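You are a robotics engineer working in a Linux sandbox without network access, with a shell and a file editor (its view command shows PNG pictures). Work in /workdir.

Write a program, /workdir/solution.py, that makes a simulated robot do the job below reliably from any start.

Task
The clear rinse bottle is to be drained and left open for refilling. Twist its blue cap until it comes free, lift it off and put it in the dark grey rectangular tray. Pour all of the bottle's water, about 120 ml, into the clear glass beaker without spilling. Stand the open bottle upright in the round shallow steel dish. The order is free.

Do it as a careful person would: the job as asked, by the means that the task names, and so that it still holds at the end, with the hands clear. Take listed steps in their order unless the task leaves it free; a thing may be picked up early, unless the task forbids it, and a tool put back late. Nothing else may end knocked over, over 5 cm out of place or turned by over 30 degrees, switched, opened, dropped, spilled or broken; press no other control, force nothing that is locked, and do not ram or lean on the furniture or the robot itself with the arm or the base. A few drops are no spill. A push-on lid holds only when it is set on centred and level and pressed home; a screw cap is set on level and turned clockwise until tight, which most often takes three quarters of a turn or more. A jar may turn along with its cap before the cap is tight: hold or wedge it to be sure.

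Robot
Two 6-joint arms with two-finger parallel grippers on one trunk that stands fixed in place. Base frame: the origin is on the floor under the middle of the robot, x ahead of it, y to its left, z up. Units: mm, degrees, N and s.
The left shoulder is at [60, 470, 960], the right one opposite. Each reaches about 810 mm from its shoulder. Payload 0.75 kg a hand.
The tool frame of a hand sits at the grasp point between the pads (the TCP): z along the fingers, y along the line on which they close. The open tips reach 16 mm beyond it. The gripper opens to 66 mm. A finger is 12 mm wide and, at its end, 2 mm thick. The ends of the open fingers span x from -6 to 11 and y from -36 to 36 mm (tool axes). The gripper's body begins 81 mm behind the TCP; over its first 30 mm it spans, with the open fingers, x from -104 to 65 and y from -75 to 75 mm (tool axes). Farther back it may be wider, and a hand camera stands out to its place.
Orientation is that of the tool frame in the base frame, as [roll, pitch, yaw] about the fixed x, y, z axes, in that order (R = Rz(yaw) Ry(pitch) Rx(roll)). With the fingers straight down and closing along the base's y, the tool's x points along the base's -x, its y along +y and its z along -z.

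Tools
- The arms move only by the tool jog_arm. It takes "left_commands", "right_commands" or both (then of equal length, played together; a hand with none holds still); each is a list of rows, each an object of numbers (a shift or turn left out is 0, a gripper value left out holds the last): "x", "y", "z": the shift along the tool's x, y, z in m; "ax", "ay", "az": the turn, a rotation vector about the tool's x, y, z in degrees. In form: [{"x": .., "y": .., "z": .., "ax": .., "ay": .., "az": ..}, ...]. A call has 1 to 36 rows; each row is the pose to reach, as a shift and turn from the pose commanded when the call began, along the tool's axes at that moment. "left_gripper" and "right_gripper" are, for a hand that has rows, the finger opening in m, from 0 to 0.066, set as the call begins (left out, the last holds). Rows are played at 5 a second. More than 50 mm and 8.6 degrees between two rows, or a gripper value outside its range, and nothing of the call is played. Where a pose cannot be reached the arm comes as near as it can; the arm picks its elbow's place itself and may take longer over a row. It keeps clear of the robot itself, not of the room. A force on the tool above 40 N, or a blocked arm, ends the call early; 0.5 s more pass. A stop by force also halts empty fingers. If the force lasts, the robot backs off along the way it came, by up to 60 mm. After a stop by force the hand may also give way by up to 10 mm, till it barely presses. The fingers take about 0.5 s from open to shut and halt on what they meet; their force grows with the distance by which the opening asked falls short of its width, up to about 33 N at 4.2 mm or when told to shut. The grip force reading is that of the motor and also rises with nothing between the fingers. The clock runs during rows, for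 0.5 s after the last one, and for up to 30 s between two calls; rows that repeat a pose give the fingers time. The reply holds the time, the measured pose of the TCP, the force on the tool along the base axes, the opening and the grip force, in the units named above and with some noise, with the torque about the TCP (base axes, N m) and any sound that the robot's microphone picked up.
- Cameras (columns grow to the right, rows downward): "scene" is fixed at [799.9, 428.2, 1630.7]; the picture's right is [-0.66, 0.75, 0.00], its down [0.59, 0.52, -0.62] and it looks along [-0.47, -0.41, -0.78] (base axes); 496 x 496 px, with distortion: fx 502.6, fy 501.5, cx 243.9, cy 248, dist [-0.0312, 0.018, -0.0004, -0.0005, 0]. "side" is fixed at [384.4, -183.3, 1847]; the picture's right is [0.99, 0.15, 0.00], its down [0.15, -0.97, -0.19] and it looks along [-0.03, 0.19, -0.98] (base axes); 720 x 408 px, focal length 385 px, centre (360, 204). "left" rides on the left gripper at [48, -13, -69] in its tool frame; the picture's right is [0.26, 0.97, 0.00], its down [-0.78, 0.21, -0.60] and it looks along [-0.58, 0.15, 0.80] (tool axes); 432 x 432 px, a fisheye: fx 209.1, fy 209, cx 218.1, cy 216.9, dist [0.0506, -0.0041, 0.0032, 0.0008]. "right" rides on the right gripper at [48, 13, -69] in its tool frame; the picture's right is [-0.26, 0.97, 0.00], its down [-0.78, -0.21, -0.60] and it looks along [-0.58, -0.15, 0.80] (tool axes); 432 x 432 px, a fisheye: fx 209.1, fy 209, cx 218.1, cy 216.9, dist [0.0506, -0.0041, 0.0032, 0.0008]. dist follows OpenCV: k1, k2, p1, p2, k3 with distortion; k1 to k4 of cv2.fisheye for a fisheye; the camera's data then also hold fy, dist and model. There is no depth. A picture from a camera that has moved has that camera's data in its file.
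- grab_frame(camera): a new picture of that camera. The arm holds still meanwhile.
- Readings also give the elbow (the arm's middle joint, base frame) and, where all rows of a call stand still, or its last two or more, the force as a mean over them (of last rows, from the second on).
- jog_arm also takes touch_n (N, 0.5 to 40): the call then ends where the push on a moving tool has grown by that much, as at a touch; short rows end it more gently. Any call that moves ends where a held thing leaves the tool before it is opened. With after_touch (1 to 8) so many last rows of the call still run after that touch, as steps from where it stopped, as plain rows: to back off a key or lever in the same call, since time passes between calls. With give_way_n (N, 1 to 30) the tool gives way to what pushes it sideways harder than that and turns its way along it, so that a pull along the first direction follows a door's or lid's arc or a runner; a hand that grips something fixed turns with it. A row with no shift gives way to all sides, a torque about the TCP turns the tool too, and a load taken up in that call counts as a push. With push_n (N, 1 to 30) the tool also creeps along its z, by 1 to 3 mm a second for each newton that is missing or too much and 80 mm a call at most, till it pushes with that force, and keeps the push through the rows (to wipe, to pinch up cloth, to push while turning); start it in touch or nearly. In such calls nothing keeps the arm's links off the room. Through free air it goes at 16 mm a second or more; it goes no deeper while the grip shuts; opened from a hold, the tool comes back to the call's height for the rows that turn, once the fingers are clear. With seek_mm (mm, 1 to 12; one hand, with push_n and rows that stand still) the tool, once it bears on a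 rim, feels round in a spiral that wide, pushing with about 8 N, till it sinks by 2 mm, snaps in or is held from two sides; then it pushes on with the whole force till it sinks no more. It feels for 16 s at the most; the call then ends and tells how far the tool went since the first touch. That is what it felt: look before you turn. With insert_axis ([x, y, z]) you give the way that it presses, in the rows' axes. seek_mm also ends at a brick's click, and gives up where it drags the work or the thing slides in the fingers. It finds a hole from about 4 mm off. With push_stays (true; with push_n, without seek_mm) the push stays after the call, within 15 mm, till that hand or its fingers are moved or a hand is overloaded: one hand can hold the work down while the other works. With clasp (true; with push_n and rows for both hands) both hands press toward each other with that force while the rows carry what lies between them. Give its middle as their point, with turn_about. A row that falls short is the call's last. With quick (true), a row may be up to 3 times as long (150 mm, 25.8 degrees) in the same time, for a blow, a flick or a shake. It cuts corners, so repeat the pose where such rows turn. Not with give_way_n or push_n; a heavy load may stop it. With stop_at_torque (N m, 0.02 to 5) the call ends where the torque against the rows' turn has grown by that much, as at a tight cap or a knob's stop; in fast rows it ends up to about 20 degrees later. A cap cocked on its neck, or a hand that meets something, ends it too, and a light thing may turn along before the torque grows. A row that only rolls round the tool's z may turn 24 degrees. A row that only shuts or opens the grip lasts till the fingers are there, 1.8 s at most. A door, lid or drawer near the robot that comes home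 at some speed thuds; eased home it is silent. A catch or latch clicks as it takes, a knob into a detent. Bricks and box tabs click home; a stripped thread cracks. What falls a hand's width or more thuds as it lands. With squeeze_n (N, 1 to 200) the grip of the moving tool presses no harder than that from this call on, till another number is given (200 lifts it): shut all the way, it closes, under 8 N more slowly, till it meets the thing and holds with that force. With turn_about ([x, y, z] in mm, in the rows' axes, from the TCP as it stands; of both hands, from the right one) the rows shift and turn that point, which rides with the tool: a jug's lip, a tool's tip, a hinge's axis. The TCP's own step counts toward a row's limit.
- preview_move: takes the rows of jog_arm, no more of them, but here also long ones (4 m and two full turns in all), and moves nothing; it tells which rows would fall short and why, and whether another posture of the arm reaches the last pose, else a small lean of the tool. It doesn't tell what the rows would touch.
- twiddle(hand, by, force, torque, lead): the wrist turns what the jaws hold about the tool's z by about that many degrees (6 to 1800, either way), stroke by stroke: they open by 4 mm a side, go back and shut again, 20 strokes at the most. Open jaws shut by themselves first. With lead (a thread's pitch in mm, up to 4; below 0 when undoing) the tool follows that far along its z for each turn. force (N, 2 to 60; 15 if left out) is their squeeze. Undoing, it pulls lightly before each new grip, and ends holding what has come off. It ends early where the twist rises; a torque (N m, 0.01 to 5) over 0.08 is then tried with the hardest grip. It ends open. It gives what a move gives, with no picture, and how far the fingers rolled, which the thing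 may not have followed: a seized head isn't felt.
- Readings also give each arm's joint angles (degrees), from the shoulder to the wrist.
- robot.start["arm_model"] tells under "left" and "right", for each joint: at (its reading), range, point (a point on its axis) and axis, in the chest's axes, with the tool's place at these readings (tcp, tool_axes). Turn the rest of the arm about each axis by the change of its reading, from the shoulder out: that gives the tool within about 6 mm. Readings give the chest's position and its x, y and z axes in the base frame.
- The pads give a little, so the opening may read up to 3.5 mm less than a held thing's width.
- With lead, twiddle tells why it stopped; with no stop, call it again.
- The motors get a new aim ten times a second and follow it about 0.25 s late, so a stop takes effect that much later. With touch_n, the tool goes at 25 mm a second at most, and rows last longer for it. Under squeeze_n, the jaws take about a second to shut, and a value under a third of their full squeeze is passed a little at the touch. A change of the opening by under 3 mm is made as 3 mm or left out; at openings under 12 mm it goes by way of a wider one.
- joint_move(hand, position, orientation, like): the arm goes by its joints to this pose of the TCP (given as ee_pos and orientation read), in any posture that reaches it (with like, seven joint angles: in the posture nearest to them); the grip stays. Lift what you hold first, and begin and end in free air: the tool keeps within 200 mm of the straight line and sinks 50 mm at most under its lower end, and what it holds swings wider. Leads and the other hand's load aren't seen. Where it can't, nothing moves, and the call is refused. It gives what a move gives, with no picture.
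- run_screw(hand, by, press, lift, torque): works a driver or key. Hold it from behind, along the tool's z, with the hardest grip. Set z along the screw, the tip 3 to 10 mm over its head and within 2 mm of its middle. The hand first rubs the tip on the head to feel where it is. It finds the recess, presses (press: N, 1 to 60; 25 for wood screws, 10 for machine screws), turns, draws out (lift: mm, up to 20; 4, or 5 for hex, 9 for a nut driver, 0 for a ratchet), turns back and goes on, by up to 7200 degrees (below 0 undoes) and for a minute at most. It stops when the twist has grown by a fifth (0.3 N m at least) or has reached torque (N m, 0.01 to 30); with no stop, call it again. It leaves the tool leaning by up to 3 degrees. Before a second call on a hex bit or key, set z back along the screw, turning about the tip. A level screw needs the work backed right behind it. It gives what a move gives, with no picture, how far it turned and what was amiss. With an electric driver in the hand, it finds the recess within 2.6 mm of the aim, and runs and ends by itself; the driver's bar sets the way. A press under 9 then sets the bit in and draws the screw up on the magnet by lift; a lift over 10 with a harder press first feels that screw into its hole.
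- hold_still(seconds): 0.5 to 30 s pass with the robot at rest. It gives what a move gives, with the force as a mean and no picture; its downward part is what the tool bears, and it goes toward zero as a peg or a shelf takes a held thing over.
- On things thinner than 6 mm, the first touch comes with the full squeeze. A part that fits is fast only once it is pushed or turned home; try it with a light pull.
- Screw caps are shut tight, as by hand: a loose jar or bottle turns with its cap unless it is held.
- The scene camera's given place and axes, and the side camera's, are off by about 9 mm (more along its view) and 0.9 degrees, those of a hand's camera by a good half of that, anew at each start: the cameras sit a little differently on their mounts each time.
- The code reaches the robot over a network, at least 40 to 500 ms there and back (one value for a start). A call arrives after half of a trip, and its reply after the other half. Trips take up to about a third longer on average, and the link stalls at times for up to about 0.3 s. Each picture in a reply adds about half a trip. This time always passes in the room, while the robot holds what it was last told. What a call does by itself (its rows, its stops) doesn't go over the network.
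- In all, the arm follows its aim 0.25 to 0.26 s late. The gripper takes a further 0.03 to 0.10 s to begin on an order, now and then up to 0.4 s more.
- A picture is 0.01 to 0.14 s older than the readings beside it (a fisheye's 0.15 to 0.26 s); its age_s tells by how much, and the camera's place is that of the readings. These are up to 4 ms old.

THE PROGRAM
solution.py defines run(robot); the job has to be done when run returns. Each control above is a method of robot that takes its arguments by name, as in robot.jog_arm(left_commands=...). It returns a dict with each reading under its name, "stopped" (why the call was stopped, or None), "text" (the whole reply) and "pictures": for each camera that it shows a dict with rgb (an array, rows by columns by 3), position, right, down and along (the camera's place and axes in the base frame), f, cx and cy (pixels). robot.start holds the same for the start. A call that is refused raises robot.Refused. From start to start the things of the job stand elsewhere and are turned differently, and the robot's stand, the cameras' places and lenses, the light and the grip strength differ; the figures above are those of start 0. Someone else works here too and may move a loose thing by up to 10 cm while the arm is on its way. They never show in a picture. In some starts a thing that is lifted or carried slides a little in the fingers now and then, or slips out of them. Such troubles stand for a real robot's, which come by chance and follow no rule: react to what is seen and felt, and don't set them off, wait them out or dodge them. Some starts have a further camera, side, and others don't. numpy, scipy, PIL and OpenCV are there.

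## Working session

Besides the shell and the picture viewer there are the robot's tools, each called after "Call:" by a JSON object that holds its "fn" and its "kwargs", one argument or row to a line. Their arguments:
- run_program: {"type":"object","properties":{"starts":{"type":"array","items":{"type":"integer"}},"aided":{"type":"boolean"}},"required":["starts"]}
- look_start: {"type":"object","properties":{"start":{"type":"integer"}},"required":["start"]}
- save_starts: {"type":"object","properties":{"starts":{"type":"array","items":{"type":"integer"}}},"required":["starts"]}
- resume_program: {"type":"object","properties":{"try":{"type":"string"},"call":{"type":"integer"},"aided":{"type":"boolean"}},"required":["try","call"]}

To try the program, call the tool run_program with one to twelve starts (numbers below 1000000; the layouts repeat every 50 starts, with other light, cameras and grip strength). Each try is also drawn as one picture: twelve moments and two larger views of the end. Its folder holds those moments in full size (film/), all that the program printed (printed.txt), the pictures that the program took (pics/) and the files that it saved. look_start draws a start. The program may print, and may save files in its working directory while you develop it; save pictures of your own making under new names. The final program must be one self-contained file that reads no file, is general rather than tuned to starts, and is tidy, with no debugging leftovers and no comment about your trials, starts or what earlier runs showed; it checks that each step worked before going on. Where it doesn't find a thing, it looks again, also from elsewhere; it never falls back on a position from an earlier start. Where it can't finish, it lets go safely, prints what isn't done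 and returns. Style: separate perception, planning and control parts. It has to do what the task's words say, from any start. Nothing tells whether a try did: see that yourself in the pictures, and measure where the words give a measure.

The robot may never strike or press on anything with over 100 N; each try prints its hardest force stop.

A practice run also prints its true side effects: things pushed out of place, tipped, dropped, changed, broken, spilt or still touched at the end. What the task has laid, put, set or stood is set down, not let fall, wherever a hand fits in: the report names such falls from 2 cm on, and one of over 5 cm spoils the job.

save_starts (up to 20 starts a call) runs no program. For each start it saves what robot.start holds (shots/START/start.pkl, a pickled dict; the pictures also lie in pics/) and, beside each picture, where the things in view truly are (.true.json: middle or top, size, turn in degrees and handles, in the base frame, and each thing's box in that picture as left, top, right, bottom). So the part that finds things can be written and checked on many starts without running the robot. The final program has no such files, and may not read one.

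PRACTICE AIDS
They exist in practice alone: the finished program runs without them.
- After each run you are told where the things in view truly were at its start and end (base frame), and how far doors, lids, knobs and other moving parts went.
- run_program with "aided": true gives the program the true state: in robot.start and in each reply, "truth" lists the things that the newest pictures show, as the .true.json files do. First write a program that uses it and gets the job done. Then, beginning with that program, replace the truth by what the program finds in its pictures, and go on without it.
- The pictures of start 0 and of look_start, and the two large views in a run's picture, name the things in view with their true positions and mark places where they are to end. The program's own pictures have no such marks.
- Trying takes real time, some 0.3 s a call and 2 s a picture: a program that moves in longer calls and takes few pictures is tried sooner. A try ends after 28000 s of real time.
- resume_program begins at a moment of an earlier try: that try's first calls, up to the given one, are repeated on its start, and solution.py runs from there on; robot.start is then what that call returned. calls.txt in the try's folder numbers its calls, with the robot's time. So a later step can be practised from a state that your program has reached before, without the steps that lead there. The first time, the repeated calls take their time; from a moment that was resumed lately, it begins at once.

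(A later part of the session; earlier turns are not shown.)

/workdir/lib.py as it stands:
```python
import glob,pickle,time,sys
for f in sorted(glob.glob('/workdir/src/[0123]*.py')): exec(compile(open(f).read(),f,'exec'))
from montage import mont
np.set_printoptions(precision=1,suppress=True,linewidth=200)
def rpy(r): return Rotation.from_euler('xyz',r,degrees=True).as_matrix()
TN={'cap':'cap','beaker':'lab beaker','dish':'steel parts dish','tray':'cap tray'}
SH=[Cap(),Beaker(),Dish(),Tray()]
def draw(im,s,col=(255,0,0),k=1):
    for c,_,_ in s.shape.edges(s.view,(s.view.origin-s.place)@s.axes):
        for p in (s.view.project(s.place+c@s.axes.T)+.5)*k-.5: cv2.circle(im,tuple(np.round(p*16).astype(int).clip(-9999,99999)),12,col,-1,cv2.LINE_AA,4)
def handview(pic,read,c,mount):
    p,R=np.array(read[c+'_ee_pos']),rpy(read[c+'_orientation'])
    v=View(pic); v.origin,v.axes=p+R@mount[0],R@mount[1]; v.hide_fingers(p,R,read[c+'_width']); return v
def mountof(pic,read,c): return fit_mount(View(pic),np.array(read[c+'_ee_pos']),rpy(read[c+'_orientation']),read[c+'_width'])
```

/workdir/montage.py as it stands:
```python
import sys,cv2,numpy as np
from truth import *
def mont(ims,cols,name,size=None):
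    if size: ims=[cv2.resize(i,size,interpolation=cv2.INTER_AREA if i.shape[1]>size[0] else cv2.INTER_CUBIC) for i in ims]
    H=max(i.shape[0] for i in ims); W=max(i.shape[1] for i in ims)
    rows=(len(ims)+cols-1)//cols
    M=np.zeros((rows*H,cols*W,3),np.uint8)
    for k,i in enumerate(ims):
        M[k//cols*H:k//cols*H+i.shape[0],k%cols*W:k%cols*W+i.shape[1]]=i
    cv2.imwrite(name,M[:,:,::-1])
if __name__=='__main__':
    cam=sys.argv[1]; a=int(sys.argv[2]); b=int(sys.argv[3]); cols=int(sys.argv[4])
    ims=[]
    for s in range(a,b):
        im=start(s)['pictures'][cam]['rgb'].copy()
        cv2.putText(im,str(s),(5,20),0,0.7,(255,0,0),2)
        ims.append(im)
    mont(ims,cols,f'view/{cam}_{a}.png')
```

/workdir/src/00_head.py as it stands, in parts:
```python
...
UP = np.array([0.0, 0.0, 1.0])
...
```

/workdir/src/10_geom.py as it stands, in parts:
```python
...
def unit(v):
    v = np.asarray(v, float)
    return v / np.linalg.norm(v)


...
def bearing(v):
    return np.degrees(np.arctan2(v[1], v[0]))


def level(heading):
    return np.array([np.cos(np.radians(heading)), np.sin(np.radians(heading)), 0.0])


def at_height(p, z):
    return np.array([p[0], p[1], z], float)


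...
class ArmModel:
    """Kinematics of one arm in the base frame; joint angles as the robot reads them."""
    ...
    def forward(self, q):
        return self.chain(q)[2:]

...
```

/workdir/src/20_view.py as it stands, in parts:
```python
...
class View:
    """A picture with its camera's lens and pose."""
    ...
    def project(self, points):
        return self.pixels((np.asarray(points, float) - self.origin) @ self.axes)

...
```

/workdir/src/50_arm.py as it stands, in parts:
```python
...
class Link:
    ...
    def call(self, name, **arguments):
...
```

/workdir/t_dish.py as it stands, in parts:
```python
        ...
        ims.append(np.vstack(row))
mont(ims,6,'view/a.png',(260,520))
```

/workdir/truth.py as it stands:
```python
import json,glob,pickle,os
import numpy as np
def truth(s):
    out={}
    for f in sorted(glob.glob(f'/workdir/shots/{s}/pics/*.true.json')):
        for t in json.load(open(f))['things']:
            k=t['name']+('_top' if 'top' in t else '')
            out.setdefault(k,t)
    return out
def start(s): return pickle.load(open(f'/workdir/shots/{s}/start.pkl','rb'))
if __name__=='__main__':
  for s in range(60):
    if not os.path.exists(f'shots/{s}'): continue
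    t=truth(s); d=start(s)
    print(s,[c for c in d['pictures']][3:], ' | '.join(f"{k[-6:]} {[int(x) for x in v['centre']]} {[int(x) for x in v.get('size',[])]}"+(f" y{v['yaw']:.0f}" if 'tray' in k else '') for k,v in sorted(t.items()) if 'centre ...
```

```bash
cd /workdir; for s in 3 6; do echo "== $s"; sed -n '/STEP take_bottle/,/STEP stand/p' runs/014_start$s/log.txt | grep -v "^# \| miss \|seen.*tray\|cap in right" | sed 's/  */ /g' | cut -c1-140; done; echo == 10; sed -n '/STEP unscrew/,/STEP pour/p' runs/014_start10/log.txt | grep -v " miss " | sed 's/  */ /g' | cut -c1-170 | tail -42 | head -24
```

```text
== 3
STEP take_bottle 18 25.0
 seen 20 cap [413.2 92.5 907.4] q0.94 shown1.00 sur 0.4 1.6 -> [408.6 90.2 908.9] err [-6.4 4.2]
 seen 22 cap [414.2 92. 907.4] q0.92 shown1.00 sur 0.6 2.8 -> [409.8 90.2 908.6] err [-5.2 4.2]
 seen 24 cap [411.4 89.6 909. ] q0.81 shown1.00 sur 0.0 0.8 -> [410.5 89.7 908.6] err [-4.5 3.7]
 TRUTH 28 lab bottle table [415. 86. 848.] -> left [ 14.4 -0.8 -13.6] tilt 0 w 62.0 66.0
STEP unscrew 29 49.3
cap in hand [ 349.9 -135.9 1034.5] moved [-4.3 -5.6 3.1] 1.0 1.0 [-0.9 -2. 57. ]
cap in hand [ 350.8 -136.4 1035. ] moved [ 0.8 -0.5 -1.4] 1.0 1.0 [ 0.2 -1. 57. ]
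 TRUTH 41 cap right [-0.8 -4.4 17.3] -> right [ 3.3 -1.6 17.3] tilt 1 w 62.0 44.5
 TRUTH 45 cap right [-0.6 -4.7 17.1] -> right [ 3.3 -1.3 17.6] tilt 1 w 62.0 45.2
 TRUTH 49 cap right [-1.8 -4.2 16.2] -> right [ 2.1 -1.6 16.8] tilt 2 w 62.0 45.5
 TRUTH 53 cap right [-0.4 -4.6 17.4] -> right [ 3.8 -1.7 16.4] tilt 2 w 62.0 44.5
 TRUTH 57 cap right [-2.5 -3.8 17.1] -> right [ 1.9 -0.9 17.6] tilt 2 w 62.0 45.0
 TRUTH 65 cap right [-0.9 -4.6 17.2] -> right [ 3.6 -2.1 16.7] tilt 2 w 62.0 44.8
 TRUTH 69 cap right [-1.1 -4.7 17. ] -> right [ 2.7 -1.5 17. ] tilt 2 w 62.0 45.0
left moved [0. 0. 0.]
STEP stow_cap 72 156.0
 TRUTH 73 cap right [ 2.7 -1.5 17. ] -> right [-5.1 -3.6 16.7] tilt 1 w 62.0 45.0
 TRUTH 78 cap right [-5.1 -3.6 16.7] -> right [-0.8 -2.9 15.4] tilt 1 w 62.0 45.0
STEP pour 84 183.2
 TRUTH 86 lab bottle left [ 14.4 -0.8 -13.6] -> left [ 11.4 -4. -15. ] tilt 50 w 62.0 66.0
 seen 88 beaker [506.2 -69.3 879.4] q0.85 shown1.00 sur 1.0 3.5 -> [498.5 -79.6 875.2] err [-10.5 -0.6]
 TRUTH 89 lab bottle left [ 11.4 -4. -15. ] -> left [ 17.2 -0.4 -13.4] tilt 50 w 62.0 66.0
 seen 92 beaker [498.4 -81.5 870.7] q0.83 shown1.00 sur 1.1 2.4 -> [502.7 -77. 875.1] err [-6.3 2. ]
 TRUTH 93 lab bottle left [ 17.2 -0.4 -13.4] -> left [ 12.5 -1.9 -14.1] tilt 61 w 62.0 66.0
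 seen 94 beaker [503.1 -78.1 874.8] q0.81 shown1.00 sur 0.0 0.8 -> [503.1 -76.8 875.1] err [-5.9 2.2]
pour at [ 0.2 -0.8 3.6] [ 4.5 2.8 -0.1]
 TRUTH 98 lab bottle left [ 12.5 -1.9 -14.1] -> left [ 11.1 2.5 -15. ] tilt 136 w 61.8 66.0
 TRUTH 101 lab bottle left [ 11.1 2.5 -15. ] -> left [ 11.1 -2.2 -14.2] tilt 90 w 61.8 66.0
STEP stand_bottle 104 234.5
== 6
STEP take_bottle 18 24.6
 seen 20 cap [476.2 20. 904.7] q0.91 shown1.00 sur 1.1 3.2 -> [480.7 13.9 908.5] err [-1.3 -1.1]
 seen 22 cap [480. 16.1 910.2] q0.95 shown1.00 sur 0.4 0.9 -> [479.9 14.6 908.6] err [-2.1 -0.4]
 seen 25 cap [481.5 15. 909.1] q0.83 shown1.00 sur 0.1 1.0 -> [480.6 14. 908.7] err [-1.4 -1. ]
 TRUTH 29 lab bottle table [482. 15. 848.] -> left [ 14.9 0.3 -19.2] tilt 0 w 62.4 66.0
STEP unscrew 30 50.0
cap in hand [ 351.8 -135.9 1033. ] moved [-3.2 -5.9 2.1] 1.0 1.0 [-1. -0.8 57. ]
cap in hand [ 352.1 -135.7 1033.3] moved [ 0.4 -0.1 0.8] 0.9830508474576272 1.0 [-0.5 -1.2 57. ]
 TRUTH 48 cap right [-3.6 -2.8 19.9] -> right [ 1.4 -4.3 18.9] tilt 0 w 61.4 45.8
 TRUTH 52 cap right [-2.9 -2.9 16.8] -> right [ 1.6 -3.4 16.8] tilt 0 w 61.4 45.1
 TRUTH 60 cap right [-4.7 -2.1 17.4] -> right [-0.1 -3.1 18.2] tilt 1 w 61.4 45.8
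 TRUTH 64 cap right [-4.3 -2.4 17.7] -> right [-0.1 -4.7 18.5] tilt 1 w 61.4 45.1
 TRUTH 69 cap right [-4.5 -2. 18. ] -> right [ 0. -3.7 18. ] tilt 1 w 61.4 44.6
left moved [0. 0. 0.]
STEP stow_cap 71 154.1
 TRUTH 72 cap right [ 0. -3.7 18. ] -> right [-5.4 0.7 17.1] tilt 0 w 61.4 44.6
STEP pour 83 182.7
 seen 86 beaker [447.8 -97.2 878.7] q0.90 shown1.00 sur 0.9 2.9 -> [ 444. -104.3 875.2] err [-4. -1.3]
 seen 88 beaker [ 443.7 -106.1 872.5] q0.79 shown1.00 sur 0.7 1.7 -> [ 446.3 -103.3 875. ] err [-1.7 -0.3]
pour at [1.6 2. 1.7] [-2.2 -0.7 0.2]
 TRUTH 89 lab bottle left [ 14.9 0.3 -19.2] -> left [ 12.4 -2.4 -22.8] tilt 91 w 61.4 65.8
STEP stand_bottle 98 227.5
== 10
 TRUTH 54 cap right [ 3. 3.7 19.8] -> right [-1.7 2.8 19.6] tilt 2 w 62.6 44.7
# 55 jog_arm 133.0 r n3 p[353.6 -132.8 1051.9] q[49.9 18.9 0.0 65.9 -2.2 96.7 -101.9] F[-6.7 -7.3 -5.6] w57.8 g0.0 
# 56 jog_arm 137.4 r n17 p[353.2 -132.1 1052.3] q[50.0 19.1 0.0 65.6 -2.0 97.0 -31.8] F[0.2 0.0 -1.2] w57.8 g0.1 
# 57 jog_arm 139.2 r n3 p[353.4 -132.2 1052.5] q[49.9 19.1 0.0 65.6 -2.1 97.0 -31.8] F[-1.9 -3.2 -0.6] w45.6 g32.6 
# 58 jog_arm 143.6 r n17 p[353.6 -132.2 1052.6] q[49.9 19.0 0.0 65.6 -2.2 96.8 -101.7] F[5.3 6.2 3.9] w45.6 g33.0 
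 TRUTH 58 cap right [ 3.3 3.9 18.6] -> right [-1.7 3.1 19.4] tilt 1 w 62.6 45.6
# 59 jog_arm 145.2 r n3 p[353.7 -132.0 1052.6] q[49.9 19.0 0.0 65.7 -2.1 96.8 -101.7] F[4.8 5.3 3.1] w58.6 g0.0 
# 60 jog_arm 149.6 r n17 p[351.5 -132.3 1052.4] q[50.0 18.7 0.0 66.2 -1.8 96.7 -31.6] F[-4.5 -4.4 -7.1] w58.6 g0.0 
# 61 jog_arm 151.3 r n3 p[351.9 -132.8 1052.7] q[49.9 18.7 0.0 66.1 -1.9 96.8 -31.6] F[0.0 0.5 -0.5] w45.8 g33.0 
# 62 jog_arm 155.8 r n17 p[352.0 -133.0 1052.9] q[49.9 18.6 0.0 66.2 -1.9 96.7 -101.8] F[3.3 5.3 3.4] w45.8 g32.9 
 TRUTH 62 cap right [ 3.8 4.3 18.1] -> right [-0.6 2.7 18.4] tilt 1 w 62.6 45.8
# 63 jog_arm 157.7 r n3 p[352.0 -133.1 1053.0] q[49.9 18.6 0.0 66.1 -1.9 96.7 -101.8] F[-7.0 -7.1 -7.2] w57.8 g0.1 
# 64 jog_arm 162.1 r n17 p[352.7 -131.9 1054.5] q[50.0 19.2 0.0 65.0 -2.1 97.6 -31.6] F[-2.6 -3.0 -3.0] w57.8 g0.1 
# 65 jog_arm 163.9 r n3 p[352.9 -131.8 1054.8] q[50.0 19.2 0.0 64.9 -2.1 97.6 -31.6] F[-4.5 -5.4 0.2] w45.1 g32.9 
# 66 jog_arm 168.2 r n17 p[352.7 -131.7 1054.9] q[50.1 19.2 0.0 65.0 -2.2 97.5 -101.4] F[-0.4 -1.9 -2.6] w44.9 g32.6 
# 67 jog_arm 171.2 r n10 p[353.0 -131.6 1066.0] q[50.1 19.6 0.0 62.2 -2.2 100.0 -101.4] F[-3.1 -4.0 -5.4] w44.9 g32.3 
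left moved [ 0.1 -0.4 1.1]
# 68 jog_arm 174.0 r n9 p[353.0 -131.6 1099.1] q[50.1 21.3 0.0 53.0 -2.3 107.3 -101.4] F[2.4 2.5 0.8] w44.9 g31.8 
 TRUTH 68 cap right [ 4. 4.3 20.5] -> right [-0.3 2.6 19.9] tilt 2 w 62.6 44.9
# 69 grab_frame right 
STEP stow_cap 69 174.0
# 70 jog_arm 181.3 r n28 p[489.7 -350.5 1099.1] q[16.2 20.6 0.0 54.2 -1.5 106.6 0.0] F[0.2 -0.4 -1.5] w44.7 g32.3 
 TRUTH 70 cap right [-0.3 2.6 19.9] -> right [ 5.1 -0.1 18.3] tilt 0 w 62.6 44.7
# 71 jog_arm 184.8 r n12 p[488.1 -351.6 976.5] q[16.2 18.7 0.0 80.7 -1.7 81.8 0.1] F[-1.6 0.1 -0.4] w44.7 g32.4 
```

```bash
cd /workdir; sed -n '/STEP stow/,/STEP pour/p' runs/014_start10/log.txt | grep -v " miss " | sed 's/  */ /g' | cut -c1-260 | tail -n +5; for s in 0 1 2 3 4 6 9 10; do echo -n "$s: "; grep "TRUTH" runs/014_start$s/log.txt | grep "table.*-> table" | sed 's/  */ /g' | cut -c1-110 | head -3 | tr '\n' '|'; echo; done; grep -h "NOTE" runs/014*/log.txt | sed 's/.*NOTE//' | sort | uniq -c | cut -c1-200;  grep "grab_frame" runs/014_start6/log.txt | tail -11 | head -5 | cut -c1-25 | tr '\n' ' '; grep "grab_frame" runs/014_start3/log.txt | tail -11 | head -5 | cut -c1-25| tr '\n' ' '
```

```text
# 72 grab_frame right 
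cap in right [ 2.8 -0.1 16.6] 0.8359954231663754 0.6440677966101694
 seen 72 tray [ 492.4 -352.7 807.1] q1.00 shown0.70 sur 0.5 1.1 -> [ 490.7 -351.1 805.3] err [ 5.7 -0.1]
# 73 jog_arm 189.0 r n10 p[486.5 -352.7 876.7] q[16.1 24.1 0.0 92.3 -1.7 64.6 -0.2] F[-1.4 -0.2 -0.9] w44.7 g32.6 
# 74 grab_frame right 
cap in right [ 2.5 -0.3 16.6] 0.9212849265650699 0.6440677966101694
 seen 74 tray [ 489.6 -338.2 807.9] q0.71 shown0.61 sur 0.8 2.6 -> [ 490.8 -350.2 805.2] err [5.8 0.8]
# 75 jog_arm 193.7 r n12 p[488.4 -350.7 820.0] q[16.3 30.0 0.0 94.7 -1.8 56.4 0.2] F[-2.7 -0.9 -3.0] w44.7 g32.4 
# 76 jog_arm 195.7 r n5 p[488.6 -350.4 811.9] q[16.3 30.9 0.0 94.9 -1.8 55.3 0.3] F[4.4 0.0 -1.4] w44.7 g32.3 
# 77 jog_arm 197.7 r n5 p[489.0 -350.3 811.6] q[16.3 30.9 0.0 94.9 -1.9 55.1 -0.1] F[-2.4 -0.9 2.9] w44.7 g31.9 
# 78 jog_arm 199.9 r n3 p[489.5 -350.5 811.6] q[16.3 30.9 0.0 94.9 -2.0 55.0 0.0] F[-1.5 -1.3 -1.5] w57.8 g0.0 
# 79 jog_arm 204.1 r n16 p[490.0 -350.7 944.3] q[16.3 20.4 0.0 84.4 -1.8 76.5 0.0] F[-4.5 -1.1 -4.5] w57.8 g0.1 
 TRUTH 79 cap table [ 488. -358. 798.] -> table [ 488. -357. 930.] tilt 1 w 62.6 57.8
# 80 jog_arm 205.7 r n3 p[490.2 -350.7 945.0] q[16.3 20.4 0.0 84.2 -1.8 76.7 0.0] F[-8.4 -3.0 -5.3] w65.7 g0.0 
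 TRUTH 80 cap table [ 488. -357. 930.] -> table [ 489. -361. 931.] tilt 1 w 62.6 65.7
# 81 grab_frame right 
 seen 81 tray [ 489.8 -350.7 807.1] q0.83 shown0.89 sur 0.5 0.7 -> [ 490. -350.4 805.3] err [5. 0.6]
STEP pour 81 205.7
0: 
1: 
2: 
3: 
4: 
6: 
9: 
10:  TRUTH 79 cap table [ 488. -358. 798.] -> table [ 488. -357. 930.] tilt 1 w 62.6 57.8| TRUTH 80 cap table [ 488. -357. 930.] -> table [ 489. -361. 931.] tilt 1 w 62.6 65.7| TRUTH 84 cap table [ 489. -361. 931.] -> table [ 387. -210. 840.] tilt 83 w 62.6 65.7|
      1  ['heard: thud']
# 88 grab_frame right    # 90 grab_frame right    # 93 grab_frame right    # 97 grab_frame right    # 103 grab_frame right    # 92 grab_frame right    # 94 grab_frame right    # 96 grab_frame right    # 99 grab_frame right    # 103 grab_frame right    
```

```bash
cd /workdir; cat > shw.py <<'EOF'
import sys,glob,pickle,cv2
from montage import mont
# shw.py cols size RUN/call[:x:y:w] ...
cols=int(sys.argv[1]); size=int(sys.argv[2]); ims=[]; run=None
for a in sys.argv[3:]:
    if '/' in a:
        run,a=a.split('/'); S=pickle.load(open(glob.glob(f'runs/{run}/shots.pkl')[0],'rb'))['shots']
    a=a.split(':'); s=[s for s in S if s['n']==int(a[0])][0] if int(a[0])>0 else S[int(a[0])]; im=s['pic']['rgb']
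    if len(a)>1: x,y,w=map(int,a[1:]); im=im[y:y+w,x:x+w]
    im=cv2.resize(im,(size,size),interpolation=cv2.INTER_CUBIC if size>im.shape[0] else cv2.INTER_AREA).copy(); cv2.putText(im,f"{run[-7:]} {s['n']} {s['cam']}",(5,20),0,0.5,(255,0,0),2); ims.append(im)
mont(ims,cols,'view/a.png')
EOF
python3 shw.py 4 380 014_start10/74:90:90:260 81:90:90:260 014_start6/88:140:40:200 90:140:40:200 93:140:40:200 014_start3/94:140:40:200 96:140:40:200 99:140:40:200
```

```text
(no output)
```

View /workdir/view/a.png

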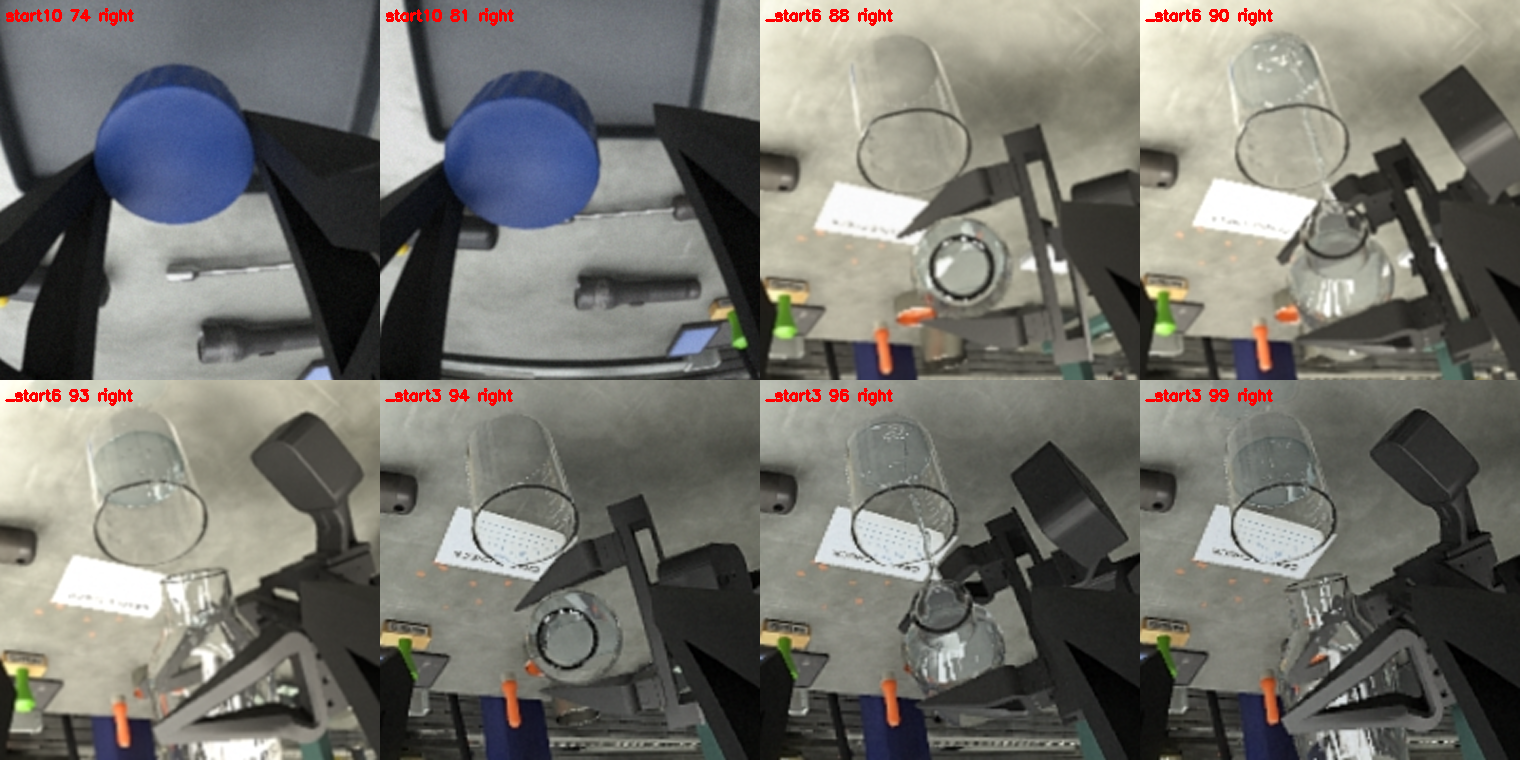

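```bash
cd /workdir; ls runs/014_start6 runs/014_start6/film; cat > z.py <<'EOF'
from lib import *
for s in ('013_start5','014_start0','014_start1','014_start2','014_start3','014_start4','014_start6','014_start9','014_start10'):
    D=pickle.load(open(f'runs/{s}/shots.pkl','rb')); st=D['start']; L=ArmModel(st['arm_model']['left'],np.array(st['chest position']))
    err=[x for x in D['shots'] if x['cam']=='left'][-1]['errors']; out=[]
    cs=[c for c in D['calls'] if c['step']=='pour']
    c0=[c for c in D['calls'] if c['step']=='unscrew'][0]; p,R=L.forward(np.array(c0['read']['left_joint angles'])+err[:7]); u=UP@R
    for c in cs:
        if c['name']!='grab_frame' or c['truth']['lab bottle']['tilt']<55: continue
        p,R=L.forward(np.array(c['read']['left_joint angles'])+err[:7]); a=R@u
        b=np.array(c['truth']['lab bottle']['centre']); k=at_height(c['truth']['lab beaker']['centre'],875)
        lip=b+68*a+18*unit(-UP+a*a[2])-k; h=bearing(k-L.shoulder)
        out.append(f"{c['truth']['lab bottle']['tilt']}: fw {lip@level(h-90):.0f} rad {lip@level(h):.0f} z {lip[2]:.0f}")
    print(s,' | '.join(out))
EOF
python3 z.py
```

```text
runs/014_start6:
calls.txt
film
film.png
log.txt
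pics
printed.txt
shots.pkl
solution.py

runs/014_start6/film:
00_0s.png
01_18s.png
02_39s.png
03_56s.png
04_76s.png
05_94s.png
06_112s.png
07_138s.png
08_171s.png
09_204s.png
10_240s.png
11_275s.png
013_start5 61: fw -13 rad -11 z 58 | 91: fw -10 rad -13 z 43 | 135: fw -9 rad -15 z 40
014_start0 61: fw -5 rad -10 z 63 | 91: fw -5 rad -10 z 45 | 136: fw -4 rad -13 z 36
014_start1 61: fw -6 rad -10 z 54 | 91: fw -3 rad -10 z 43 | 135: fw 2 rad -11 z 47
014_start2 60: fw -8 rad -8 z 69 | 91: fw -6 rad -9 z 49 | 135: fw -4 rad -11 z 39
014_start3 61: fw -5 rad -9 z 64 | 91: fw -2 rad -11 z 46 | 136: fw 3 rad -13 z 49
014_start4 60: fw -8 rad -5 z 63 | 90: fw -5 rad -8 z 44 | 135: fw -3 rad -8 z 42
014_start6 61: fw -9 rad -14 z 59 | 91: fw -2 rad -14 z 44 | 136: fw 2 rad -16 z 43
014_start9 62: fw -9 rad -6 z 55 | 91: fw -5 rad -8 z 39 | 136: fw -1 rad -8 z 49
014_start10 61: fw -7 rad -6 z 58 | 90: fw -8 rad -8 z 41 | 135: fw -4 rad -8 z 51
```

```bash
cd /workdir; python3 - <<'EOF'
from truth import *
t=truth(5)
for k,v in t.items():
    if any(w in k for w in ('dish','beaker','cap','bottle')): print(k,{a:b for a,b in v.items() if a not in('box','name')})
EOF
cat > z.py <<'EOF'
from lib import *
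ims=[]
for run,idx in (('014_start0',3),('014_start2',3),('014_start4',3),('014_start9',3),('014_start0',-5),('014_start2',-5),('014_start4',-2),('014_start9',-2)):
    D=pickle.load(open(f'runs/{run}/shots.pkl','rb')); S=D['shots']; s=S[idx]
    if s['cam']=='scene' or (idx==-5 and s['cam']!='right'): s=[x for x in S if x['step']=='stand_bottle' and x['cam']=='right'][0]
    v=View(s['pic']); v.origin,v.axes=s['origin'],s['axes']
    c=at_height(S[-1]['truth']['steel parts dish']['centre'],810); px=v.project(c); r=int(1.35*74*209/np.linalg.norm(c-v.origin))
    x,y=int(px[0])-r,int(px[1])-r; im=cv2.copyMakeBorder(s['pic']['rgb'],100,100,100,100,0)[y+100:y+100+2*r,x+100:x+100+2*r]
    ims.append(cv2.resize(im,(380,380),interpolation=cv2.INTER_CUBIC))
mont(ims,4,'view/a.png')
EOF
python3 z.py
```

```text
lab bottle {'centre': [374.0, -30.0, 848.0], 'size': [70.0, 70.0, 136.0], 'yaw': 144.0, 'tilt': 0, 'foot_top_z': [780.0, 916.0]}
cap {'centre': [374.0, -30.0, 909.0], 'size': [47.0, 47.0, 26.0], 'yaw': 144.0, 'tilt': 0, 'foot_top_z': [896.0, 922.0]}
cap tray_top {'top': [327.0, -394.0, 784.0], 'size': [214.0, 124.0], 'yaw': 84.0}
lab beaker {'centre': [429.0, -159.0, 827.0], 'size': [75.0, 71.0, 95.0], 'yaw': 46.0, 'tilt': 0, 'foot_top_z': [780.0, 875.0]}
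nut dish_top {'top': [463.0, 280.0, 794.0], 'size': [94.0, 94.0], 'yaw': -2.0}
cap tray {'centre': [327.0, -394.0, 792.0], 'size': [220.0, 130.0, 25.0], 'yaw': 84.0, 'tilt': 0, 'foot_top_z': [780.0, 805.0]}
steel parts dish {'centre': [463.0, 280.0, 801.0], 'size': [150.0, 146.0, 42.0], 'yaw': -2.0, 'tilt': 0, 'foot_top_z': [780.0, 822.0]}
```

View /workdir/view/a.png

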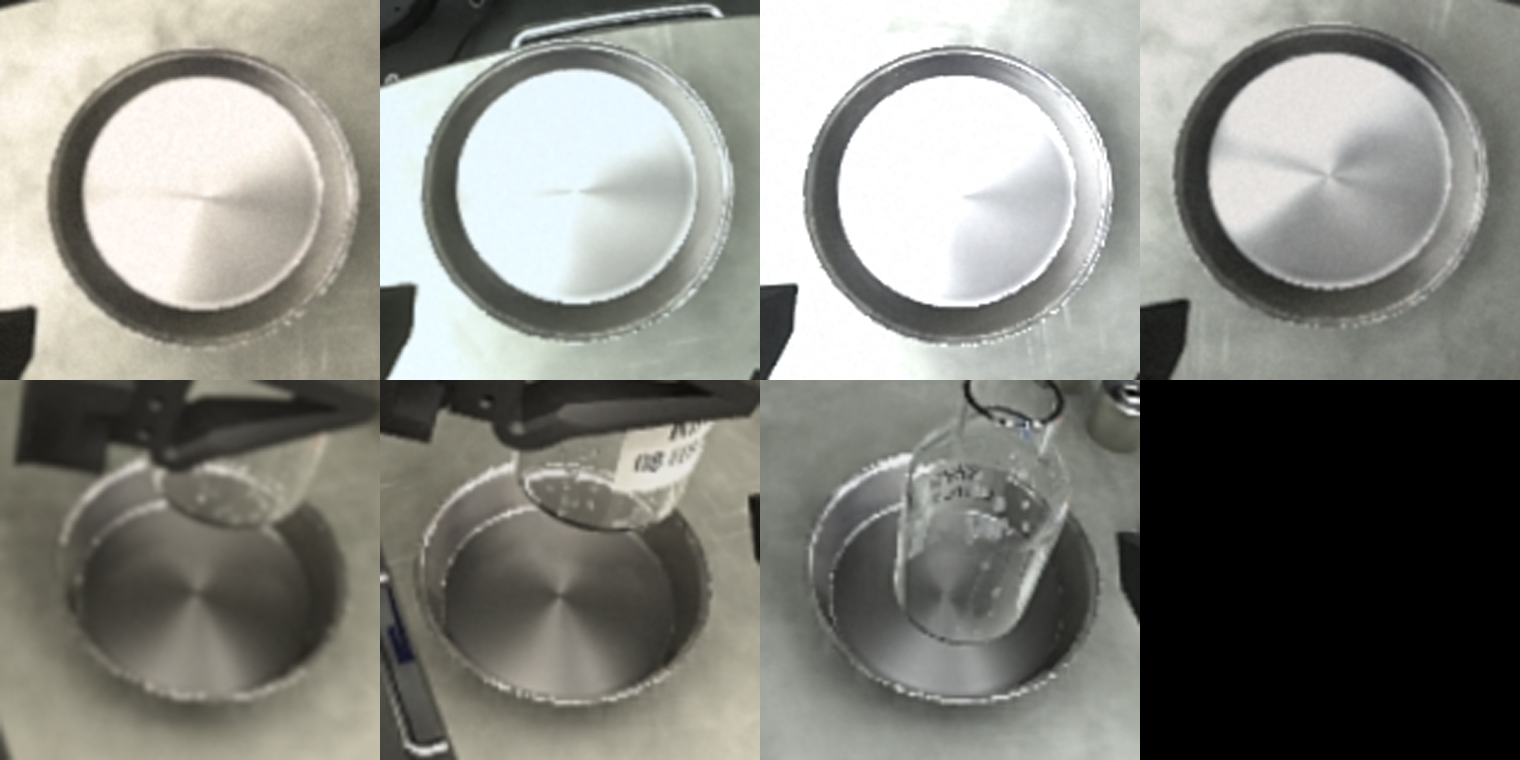

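```bash
cd /workdir && ls && wc -l src/*.py dev/*.py && cat mk.sh lg.sh && cat src/00_head.py src/10_geom.py src/20_view.py
```

```text
__pycache__
crops.py
dev
fing.pkl
fing.py
geo.py
lg.sh
lib.py
mk.sh
montage.py
obs.pkl
old
ov.py
pics
runs
shots
show.py
shw.py
solution.py
src
start0
t_ba.py
t_cap.py
t_dish.py
t_lag.py
t_lag2.py
t_mask.py
t_obs.py
t_plan.py
truth.py
view
z.py
    9 src/00_head.py
  122 src/10_geom.py
  131 src/20_view.py
  187 src/30_shapes.py
  106 src/35_map.py
   96 src/40_plan.py
  193 src/50_arm.py
  249 src/60_job.py
  124 dev/base.py
   42 dev/cam.py
   26 dev/e1.py
   32 dev/e2.py
   32 dev/e3.py
   37 dev/e4.py
   28 dev/edge.py
   79 dev/harness.py
   89 dev/kin.py
   73 dev/vis0.py
   57 dev/x1.py
   19 dev/x2.py
   25 dev/x3.py
 1756 total
#!/bin/bash
# mk.sh dev/xN.py  -> experiment;  mk.sh -> dev build;  mk.sh final -> clean build
if [ "$1" = final ]; then cat src/*.py > solution.py
elif [ -n "$1" ]; then cat src/[0-5]*.py "$1" dev/harness.py > solution.py
else cat src/*.py dev/harness.py > solution.py; fi
python3 -m py_compile solution.py && wc -l solution.py
#!/bin/bash
# lg.sh RUN [width]
grep -v "^# \|  miss " runs/$1*/log.txt | sed 's/  */ /g' | cut -c1-${2:-200}; grep NOTE runs/$1*/log.txt | grep -v "NOTE \['stops so far[^,]*'\]" | sed 's/ p\[.*NOTE/ /' | cut -c1-250 | head -${3:-12}
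"""Open the rinse bottle, put its cap in the tray, drain it into the beaker, stand it in the dish."""
import cv2
import numpy as np
from scipy.optimize import least_squares
from scipy.spatial.transform import Rotation

UP = np.array([0.0, 0.0, 1.0])
TABLE_Z = 780.0
SHOULDER, ELBOW, HAND_ROLL = np.eye(7)[[1, 3, 6]]


# --------------------------------------------------------------------------- geometry

def unit(v):
    v = np.asarray(v, float)
    return v / np.linalg.norm(v)


def wrap(degrees):
    return (degrees + 180.0) % 360.0 - 180.0


def from_rotvec(degrees):
    return cv2.Rodrigues(np.radians(np.asarray(degrees, float)))[0]


def to_rotvec(R):
    return Rotation.from_matrix(R).as_rotvec(degrees=True)


def turn(axis, degrees):
    return from_rotvec(unit(axis) * degrees)


def angle_between(a, b):
    return np.degrees(np.arccos(np.clip(unit(a) @ unit(b), -1.0, 1.0)))


def swing_onto(a, b):
    """The smallest turn that takes direction a to direction b."""
    axis = np.cross(a, b)
    return turn(axis, angle_between(a, b)) if np.linalg.norm(axis) > 1e-9 else np.eye(3)


def bearing(v):
    return np.degrees(np.arctan2(v[1], v[0]))


def level(heading):
    return np.array([np.cos(np.radians(heading)), np.sin(np.radians(heading)), 0.0])


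def at_height(p, z):
    return np.array([p[0], p[1], z], float)


def gap(a, b):
    """Distance as seen from above."""
    return float(np.hypot(a[0] - b[0], a[1] - b[1]))


def tool_axes(heading, dip, roll=0.0):
    """Fingers along `heading` and `dip` below level; at roll 0 they close level, camera underneath."""
    flat = np.array([[0.0, 0.0, 1.0], [0.0, 1.0, 0.0], [-1.0, 0.0, 0.0]])
    return turn(UP, heading) @ turn([0, 1, 0], dip) @ flat @ turn(UP, roll)


def frame(first, second):
    """Axes of which the first lies along `first` and the second as near to `second` as it can."""
    third = unit(np.cross(first, second))
    return np.c_[unit(first), np.cross(third, unit(first)), third]


class ArmModel:
    """Kinematics of one arm in the base frame; joint angles as the robot reads them."""

    def __init__(self, model, chest):
        self.range = np.array(model["range"], float)
        points = np.array(model["point"] + [model["tcp"]], float) + chest
        axes = np.array(model["axis"], float)
        for i, angle in enumerate(model["at"]):
            if np.linalg.norm(axes[i]) > 0.5:
                back = turn(axes[i], -angle)
                points[i + 1:] = (points[i + 1:] - points[i]) @ back.T + points[i]
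                axes[i + 1:] = axes[i + 1:] @ back.T
        self.shoulder = points[1]
        self.upper = points[3] - points[1]
        self.fore = np.linalg.norm(points[5] - points[3])
        self.hand = np.linalg.norm(points[7] - points[5])
        self.sign = np.sign(axes[:, 2])
        self.crank = angle_between(self.upper, UP)

    def chain(self, q):
        """Joint axes, points on them, TCP and tool axes."""
        y, z = np.array([0.0, 1.0, 0.0]), UP
        R, p = np.eye(3), self.shoulder
        axes, points = np.zeros((7, 3)), np.zeros((7, 3))
        for j, axis, link in ((0, z * self.sign[0], 0 * z), (1, y, self.upper), (3, y, z * self.fore),
                              (4, z * self.sign[4], 0 * z), (5, y, z * self.hand), (6, z * self.sign[6], 0 * z)):
            axes[j], points[j] = R @ axis, p
            R = R @ from_rotvec(axis * q[j])
            p = p + R @ link
        return axes, points, p, R

    def forward(self, q):
        return self.chain(q)[2:]

    def torques(self, q):
        """Gravity torque on each joint (N m): of the arm's own links, and of one kilogram in the hand."""
        axes, points, p, R = self.chain(q)

        def weight(place, last):
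            return (np.cross(place - points, -UP * 0.00981) * axes).sum(1) * (np.arange(7) <= last)

        own = weight(points[[1, 3]].mean(0), 1) + weight(points[[3, 5]].mean(0), 3) + 0.9 * weight(p - 125 * R[:, 2], 6)
        return own, weight(p + R @ [30, 0, -20], 6)

    def inverse(self, p, R):
        """The postures (elbow up, either wrist) that give the pose, joint limits aside."""
        w = p - R[:, 2] * self.hand - self.shoulder
        a, b, dist = np.linalg.norm(self.upper), self.fore, np.linalg.norm(w)
        if not abs(a - b) < dist < a + b:
            return []
        bend = np.degrees(np.arccos((dist ** 2 - a ** 2 - b ** 2) / (2 * a * b)))
        lift = np.degrees(np.arccos((dist ** 2 + a ** 2 - b ** 2) / (2 * a * dist)))
        q1, q3 = angle_between(w, UP) - lift - self.crank, bend + self.crank
        W = (turn(UP, bearing(w)) @ turn([0, 1, 0], q1 + q3)).T @ R
        q4, q5, q6 = bearing(W[:, 2]), angle_between(W[:, 2], UP), bearing([-W[2, 0], W[2, 1]])
        s = self.sign
        return [np.array([s[0] * bearing(w), q1, 0, q3, s[4] * wrap(q4 + half), flip * q5, s[6] * wrap(q6 + half)])
                for flip, half in ((1, 0), (-1, 180))]


# --------------------------------------------------------------------------- perception: pictures

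FINGER_EDGES = np.array([[[8.1, 1.8, 18.2], [17.6, 22.5, -29.0]],
                         [[6.7, 0.3, 16.7], [1.8, 0.2, 16.6]],
                         [[-2.3, 0.6, 13.1], [-24.3, 6.6, -47.6]]])
FINGER_OUTLINE = np.array([[-45, 8, -85], [-24.3, 5, -47.6], [-3, -1, 18], [9.5, 0, 20], [19, 22, -27], [22, 40, -40],
                           [20, 90, -70], [-45, 90, -85]], float)


def sample(image, px):
    px = np.asarray(px, np.float32)
    flat = px.reshape(-1, px.shape[-2], 2)
    out = cv2.remap(image, flat[..., 0], flat[..., 1], cv2.INTER_LINEAR, borderMode=cv2.BORDER_CONSTANT)
    return out.reshape(px.shape[:-1] + image.shape[2:])


def normals_of(px):
    """Unit normals of a sampled curve, to the left of its way as seen in the picture."""
    t = np.gradient(px, axis=-2)
    t /= np.maximum(np.linalg.norm(t, axis=-1, keepdims=True), 1e-9)
    return np.stack([t[..., 1], -t[..., 0]], -1)


def response(before, middle, after, kind):
    """How much three values across an edge look like a rise, a fall, any step or a dark line."""
    if kind == "line":
        return 0.75 * np.minimum(before, after) + 0.25 * np.maximum(before, after) - middle
    return {"rise": after - before, "fall": before - after, "step": np.abs(after - before)}[kind]


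def snap(image, px, normal, reach, kind):
    """Shift along each normal to the strongest edge of that kind, and the edge's strength."""
    s = np.arange(-reach - 2.0, reach + 2.01, 0.5)
    v = sample(image, px[:, None] + normal[:, None] * s[:, None])
    wide = 4 if kind == "line" else 2
    s, n = s[4:-4], len(s)
    e = response(v[:, 4 - wide:n - 4 - wide], v[:, 4:-4], v[:, 4 + wide:n - 4 + wide], kind)
    k = np.argmax(e * (1 - 0.3 * (s / reach) ** 2), axis=1).clip(1, len(s) - 2)
    a, b, c = (e[np.arange(len(px)), k + i] for i in (-1, 0, 1))
    return s[k] + 0.5 * np.clip(0.5 * (a - c) / np.minimum(a - 2 * b + c, -1e-6), -1, 1), b


class View:
    """A picture with its camera's lens and pose."""

    def __init__(self, picture):
        self.rgb = picture["rgb"]
        self.origin = np.array(picture["position"], float)
        u, _, vt = np.linalg.svd(np.array([picture["right"], picture["down"], picture["along"]], float).T)
        self.axes = u @ vt
        self.focal = np.array([picture["f"], picture.get("fy", picture["f"])], float)
        self.centre = np.array([picture["cx"], picture["cy"]], float) - 0.5
        self.dist = np.array(picture.get("dist", np.zeros(5)), float)
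        self.fisheye = picture.get("model") == "fisheye"
        colour = cv2.GaussianBlur(self.rgb.astype(np.float32), (0, 0), 0.6)
        self.grey = np.log(colour.mean(2) + 15)
        self.blue = (colour[..., 2] - colour[..., :2].mean(2)) / 100
        self.valid = np.zeros(self.grey.shape, np.float32)
        self.valid[3:-3, 3:-3] = 1
        if self.fisheye:
            rows, cols = np.indices(self.grey.shape)
            self.valid[np.hypot(cols - self.centre[0], rows - self.centre[1]) > 1.15 * self.focal[0]] = 0

    def pixels(self, c):
        """Pixels of points given in the camera's own axes."""
        k = self.dist
        if self.fisheye:
            r = np.maximum(np.hypot(c[..., 0], c[..., 1]), 1e-9)
            t = np.minimum(np.arctan2(r, c[..., 2]), 1.7)
            t2 = t * t
            xy = c[..., :2] * (t * (1 + t2 * (k[0] + t2 * (k[1] + t2 * (k[2] + t2 * k[3])))) / r)[..., None]
        else:
            xy = c[..., :2] / np.maximum(c[..., 2:], 1.0)
            x, y = xy[..., 0], xy[..., 1]
            r2 = np.minimum(x * x + y * y, 2.0)
            g = 1 + r2 * (k[0] + r2 * (k[1] + r2 * k[4]))
            xy = np.stack([x * g + 2 * k[2] * x * y + k[3] * (r2 + 2 * x * x),
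                           y * g + k[2] * (r2 + 2 * y * y) + 2 * k[3] * x * y], -1)
        return xy * self.focal + self.centre

    def project(self, points):
        return self.pixels((np.asarray(points, float) - self.origin) @ self.axes)

    def sees(self, points):
        return sample(self.valid, self.project(np.atleast_2d(points))) > 0.99

    def plan(self, channel, xs, ys, z):
        """A channel of the picture laid out on a level plane, rows along x."""
        grid = np.stack(np.broadcast_arrays(xs[:, None], ys[None, :], float(z)), -1)
        px = self.project(grid)
        return sample(channel, px), sample(self.valid, px) > 0.99

    def hide(self, outline):
        """Leave out what lies behind a closed outline."""
        ring = np.concatenate([np.linspace(a, b, 8) for a, b in zip(outline, np.roll(outline, -1, 0))])
        px = np.round(self.project(ring)).astype(np.int32)
        cv2.fillPoly(self.valid, [px], 0)
        cv2.polylines(self.valid, [px], True, 0, 5)

    def hide_fingers(self, p, R, width):
        for side in (-1, 1):
            self.hide(p + ((FINGER_OUTLINE + [0, width / 2, 0]) * [1, side, 1]) @ R.T)


def fit_mount(view, p, R, width):
    """Pose of a hand camera in its tool frame, from the edges of the fingers in its picture."""
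    origin, axes = R.T @ (view.origin - p), R.T @ view.axes
    points, normals = [], []
    for side in (-1, 1):
        for (a, b), count, sign in zip(FINGER_EDGES, (16, 4, 16), (1, -1, -1)):
            edge = (np.linspace(a, b, count + 2)[1:-1] + [0, width / 2, 0]) * [1, side, 1]
            points.append(edge)
            normals.append(normals_of(view.pixels((edge - origin) @ axes)) * sign * side)
    points, normals = np.concatenate(points), np.concatenate(normals)
    span = np.arange(-16, 16.1, 1.0)
    shifts = np.stack(np.meshgrid(span, span[4:-4], span), -1).reshape(-1, 1, 3)
    px = view.pixels((points - origin - shifts) @ axes)
    score = np.clip(sample(view.grey, px + 2 * normals) - sample(view.grey, px - 2 * normals), -0.5, 0.8).mean(1)

    def drawn(v):
        return view.pixels((points - origin - v[:3]) @ from_rotvec(v[3:]) @ axes)

    v = np.r_[shifts[score.argmax(), 0], 0, 0, 0]
    for reach in (4, 2.5):
        shift, strength = snap(view.grey, drawn(v), normals, reach, "rise")
        found, weight = drawn(v) + normals * shift[:, None], np.clip((strength - 0.15) / 0.3, 0, 1) / 0.3
        v = least_squares(lambda v: np.r_[((drawn(v) - found) * normals).sum(1) * weight, v / [6, 6, 6, .3, .3, .3]],
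                          v, loss="soft_l1").x
    return origin + v[:3], from_rotvec(v[3:]) @ axes, score.max()
```

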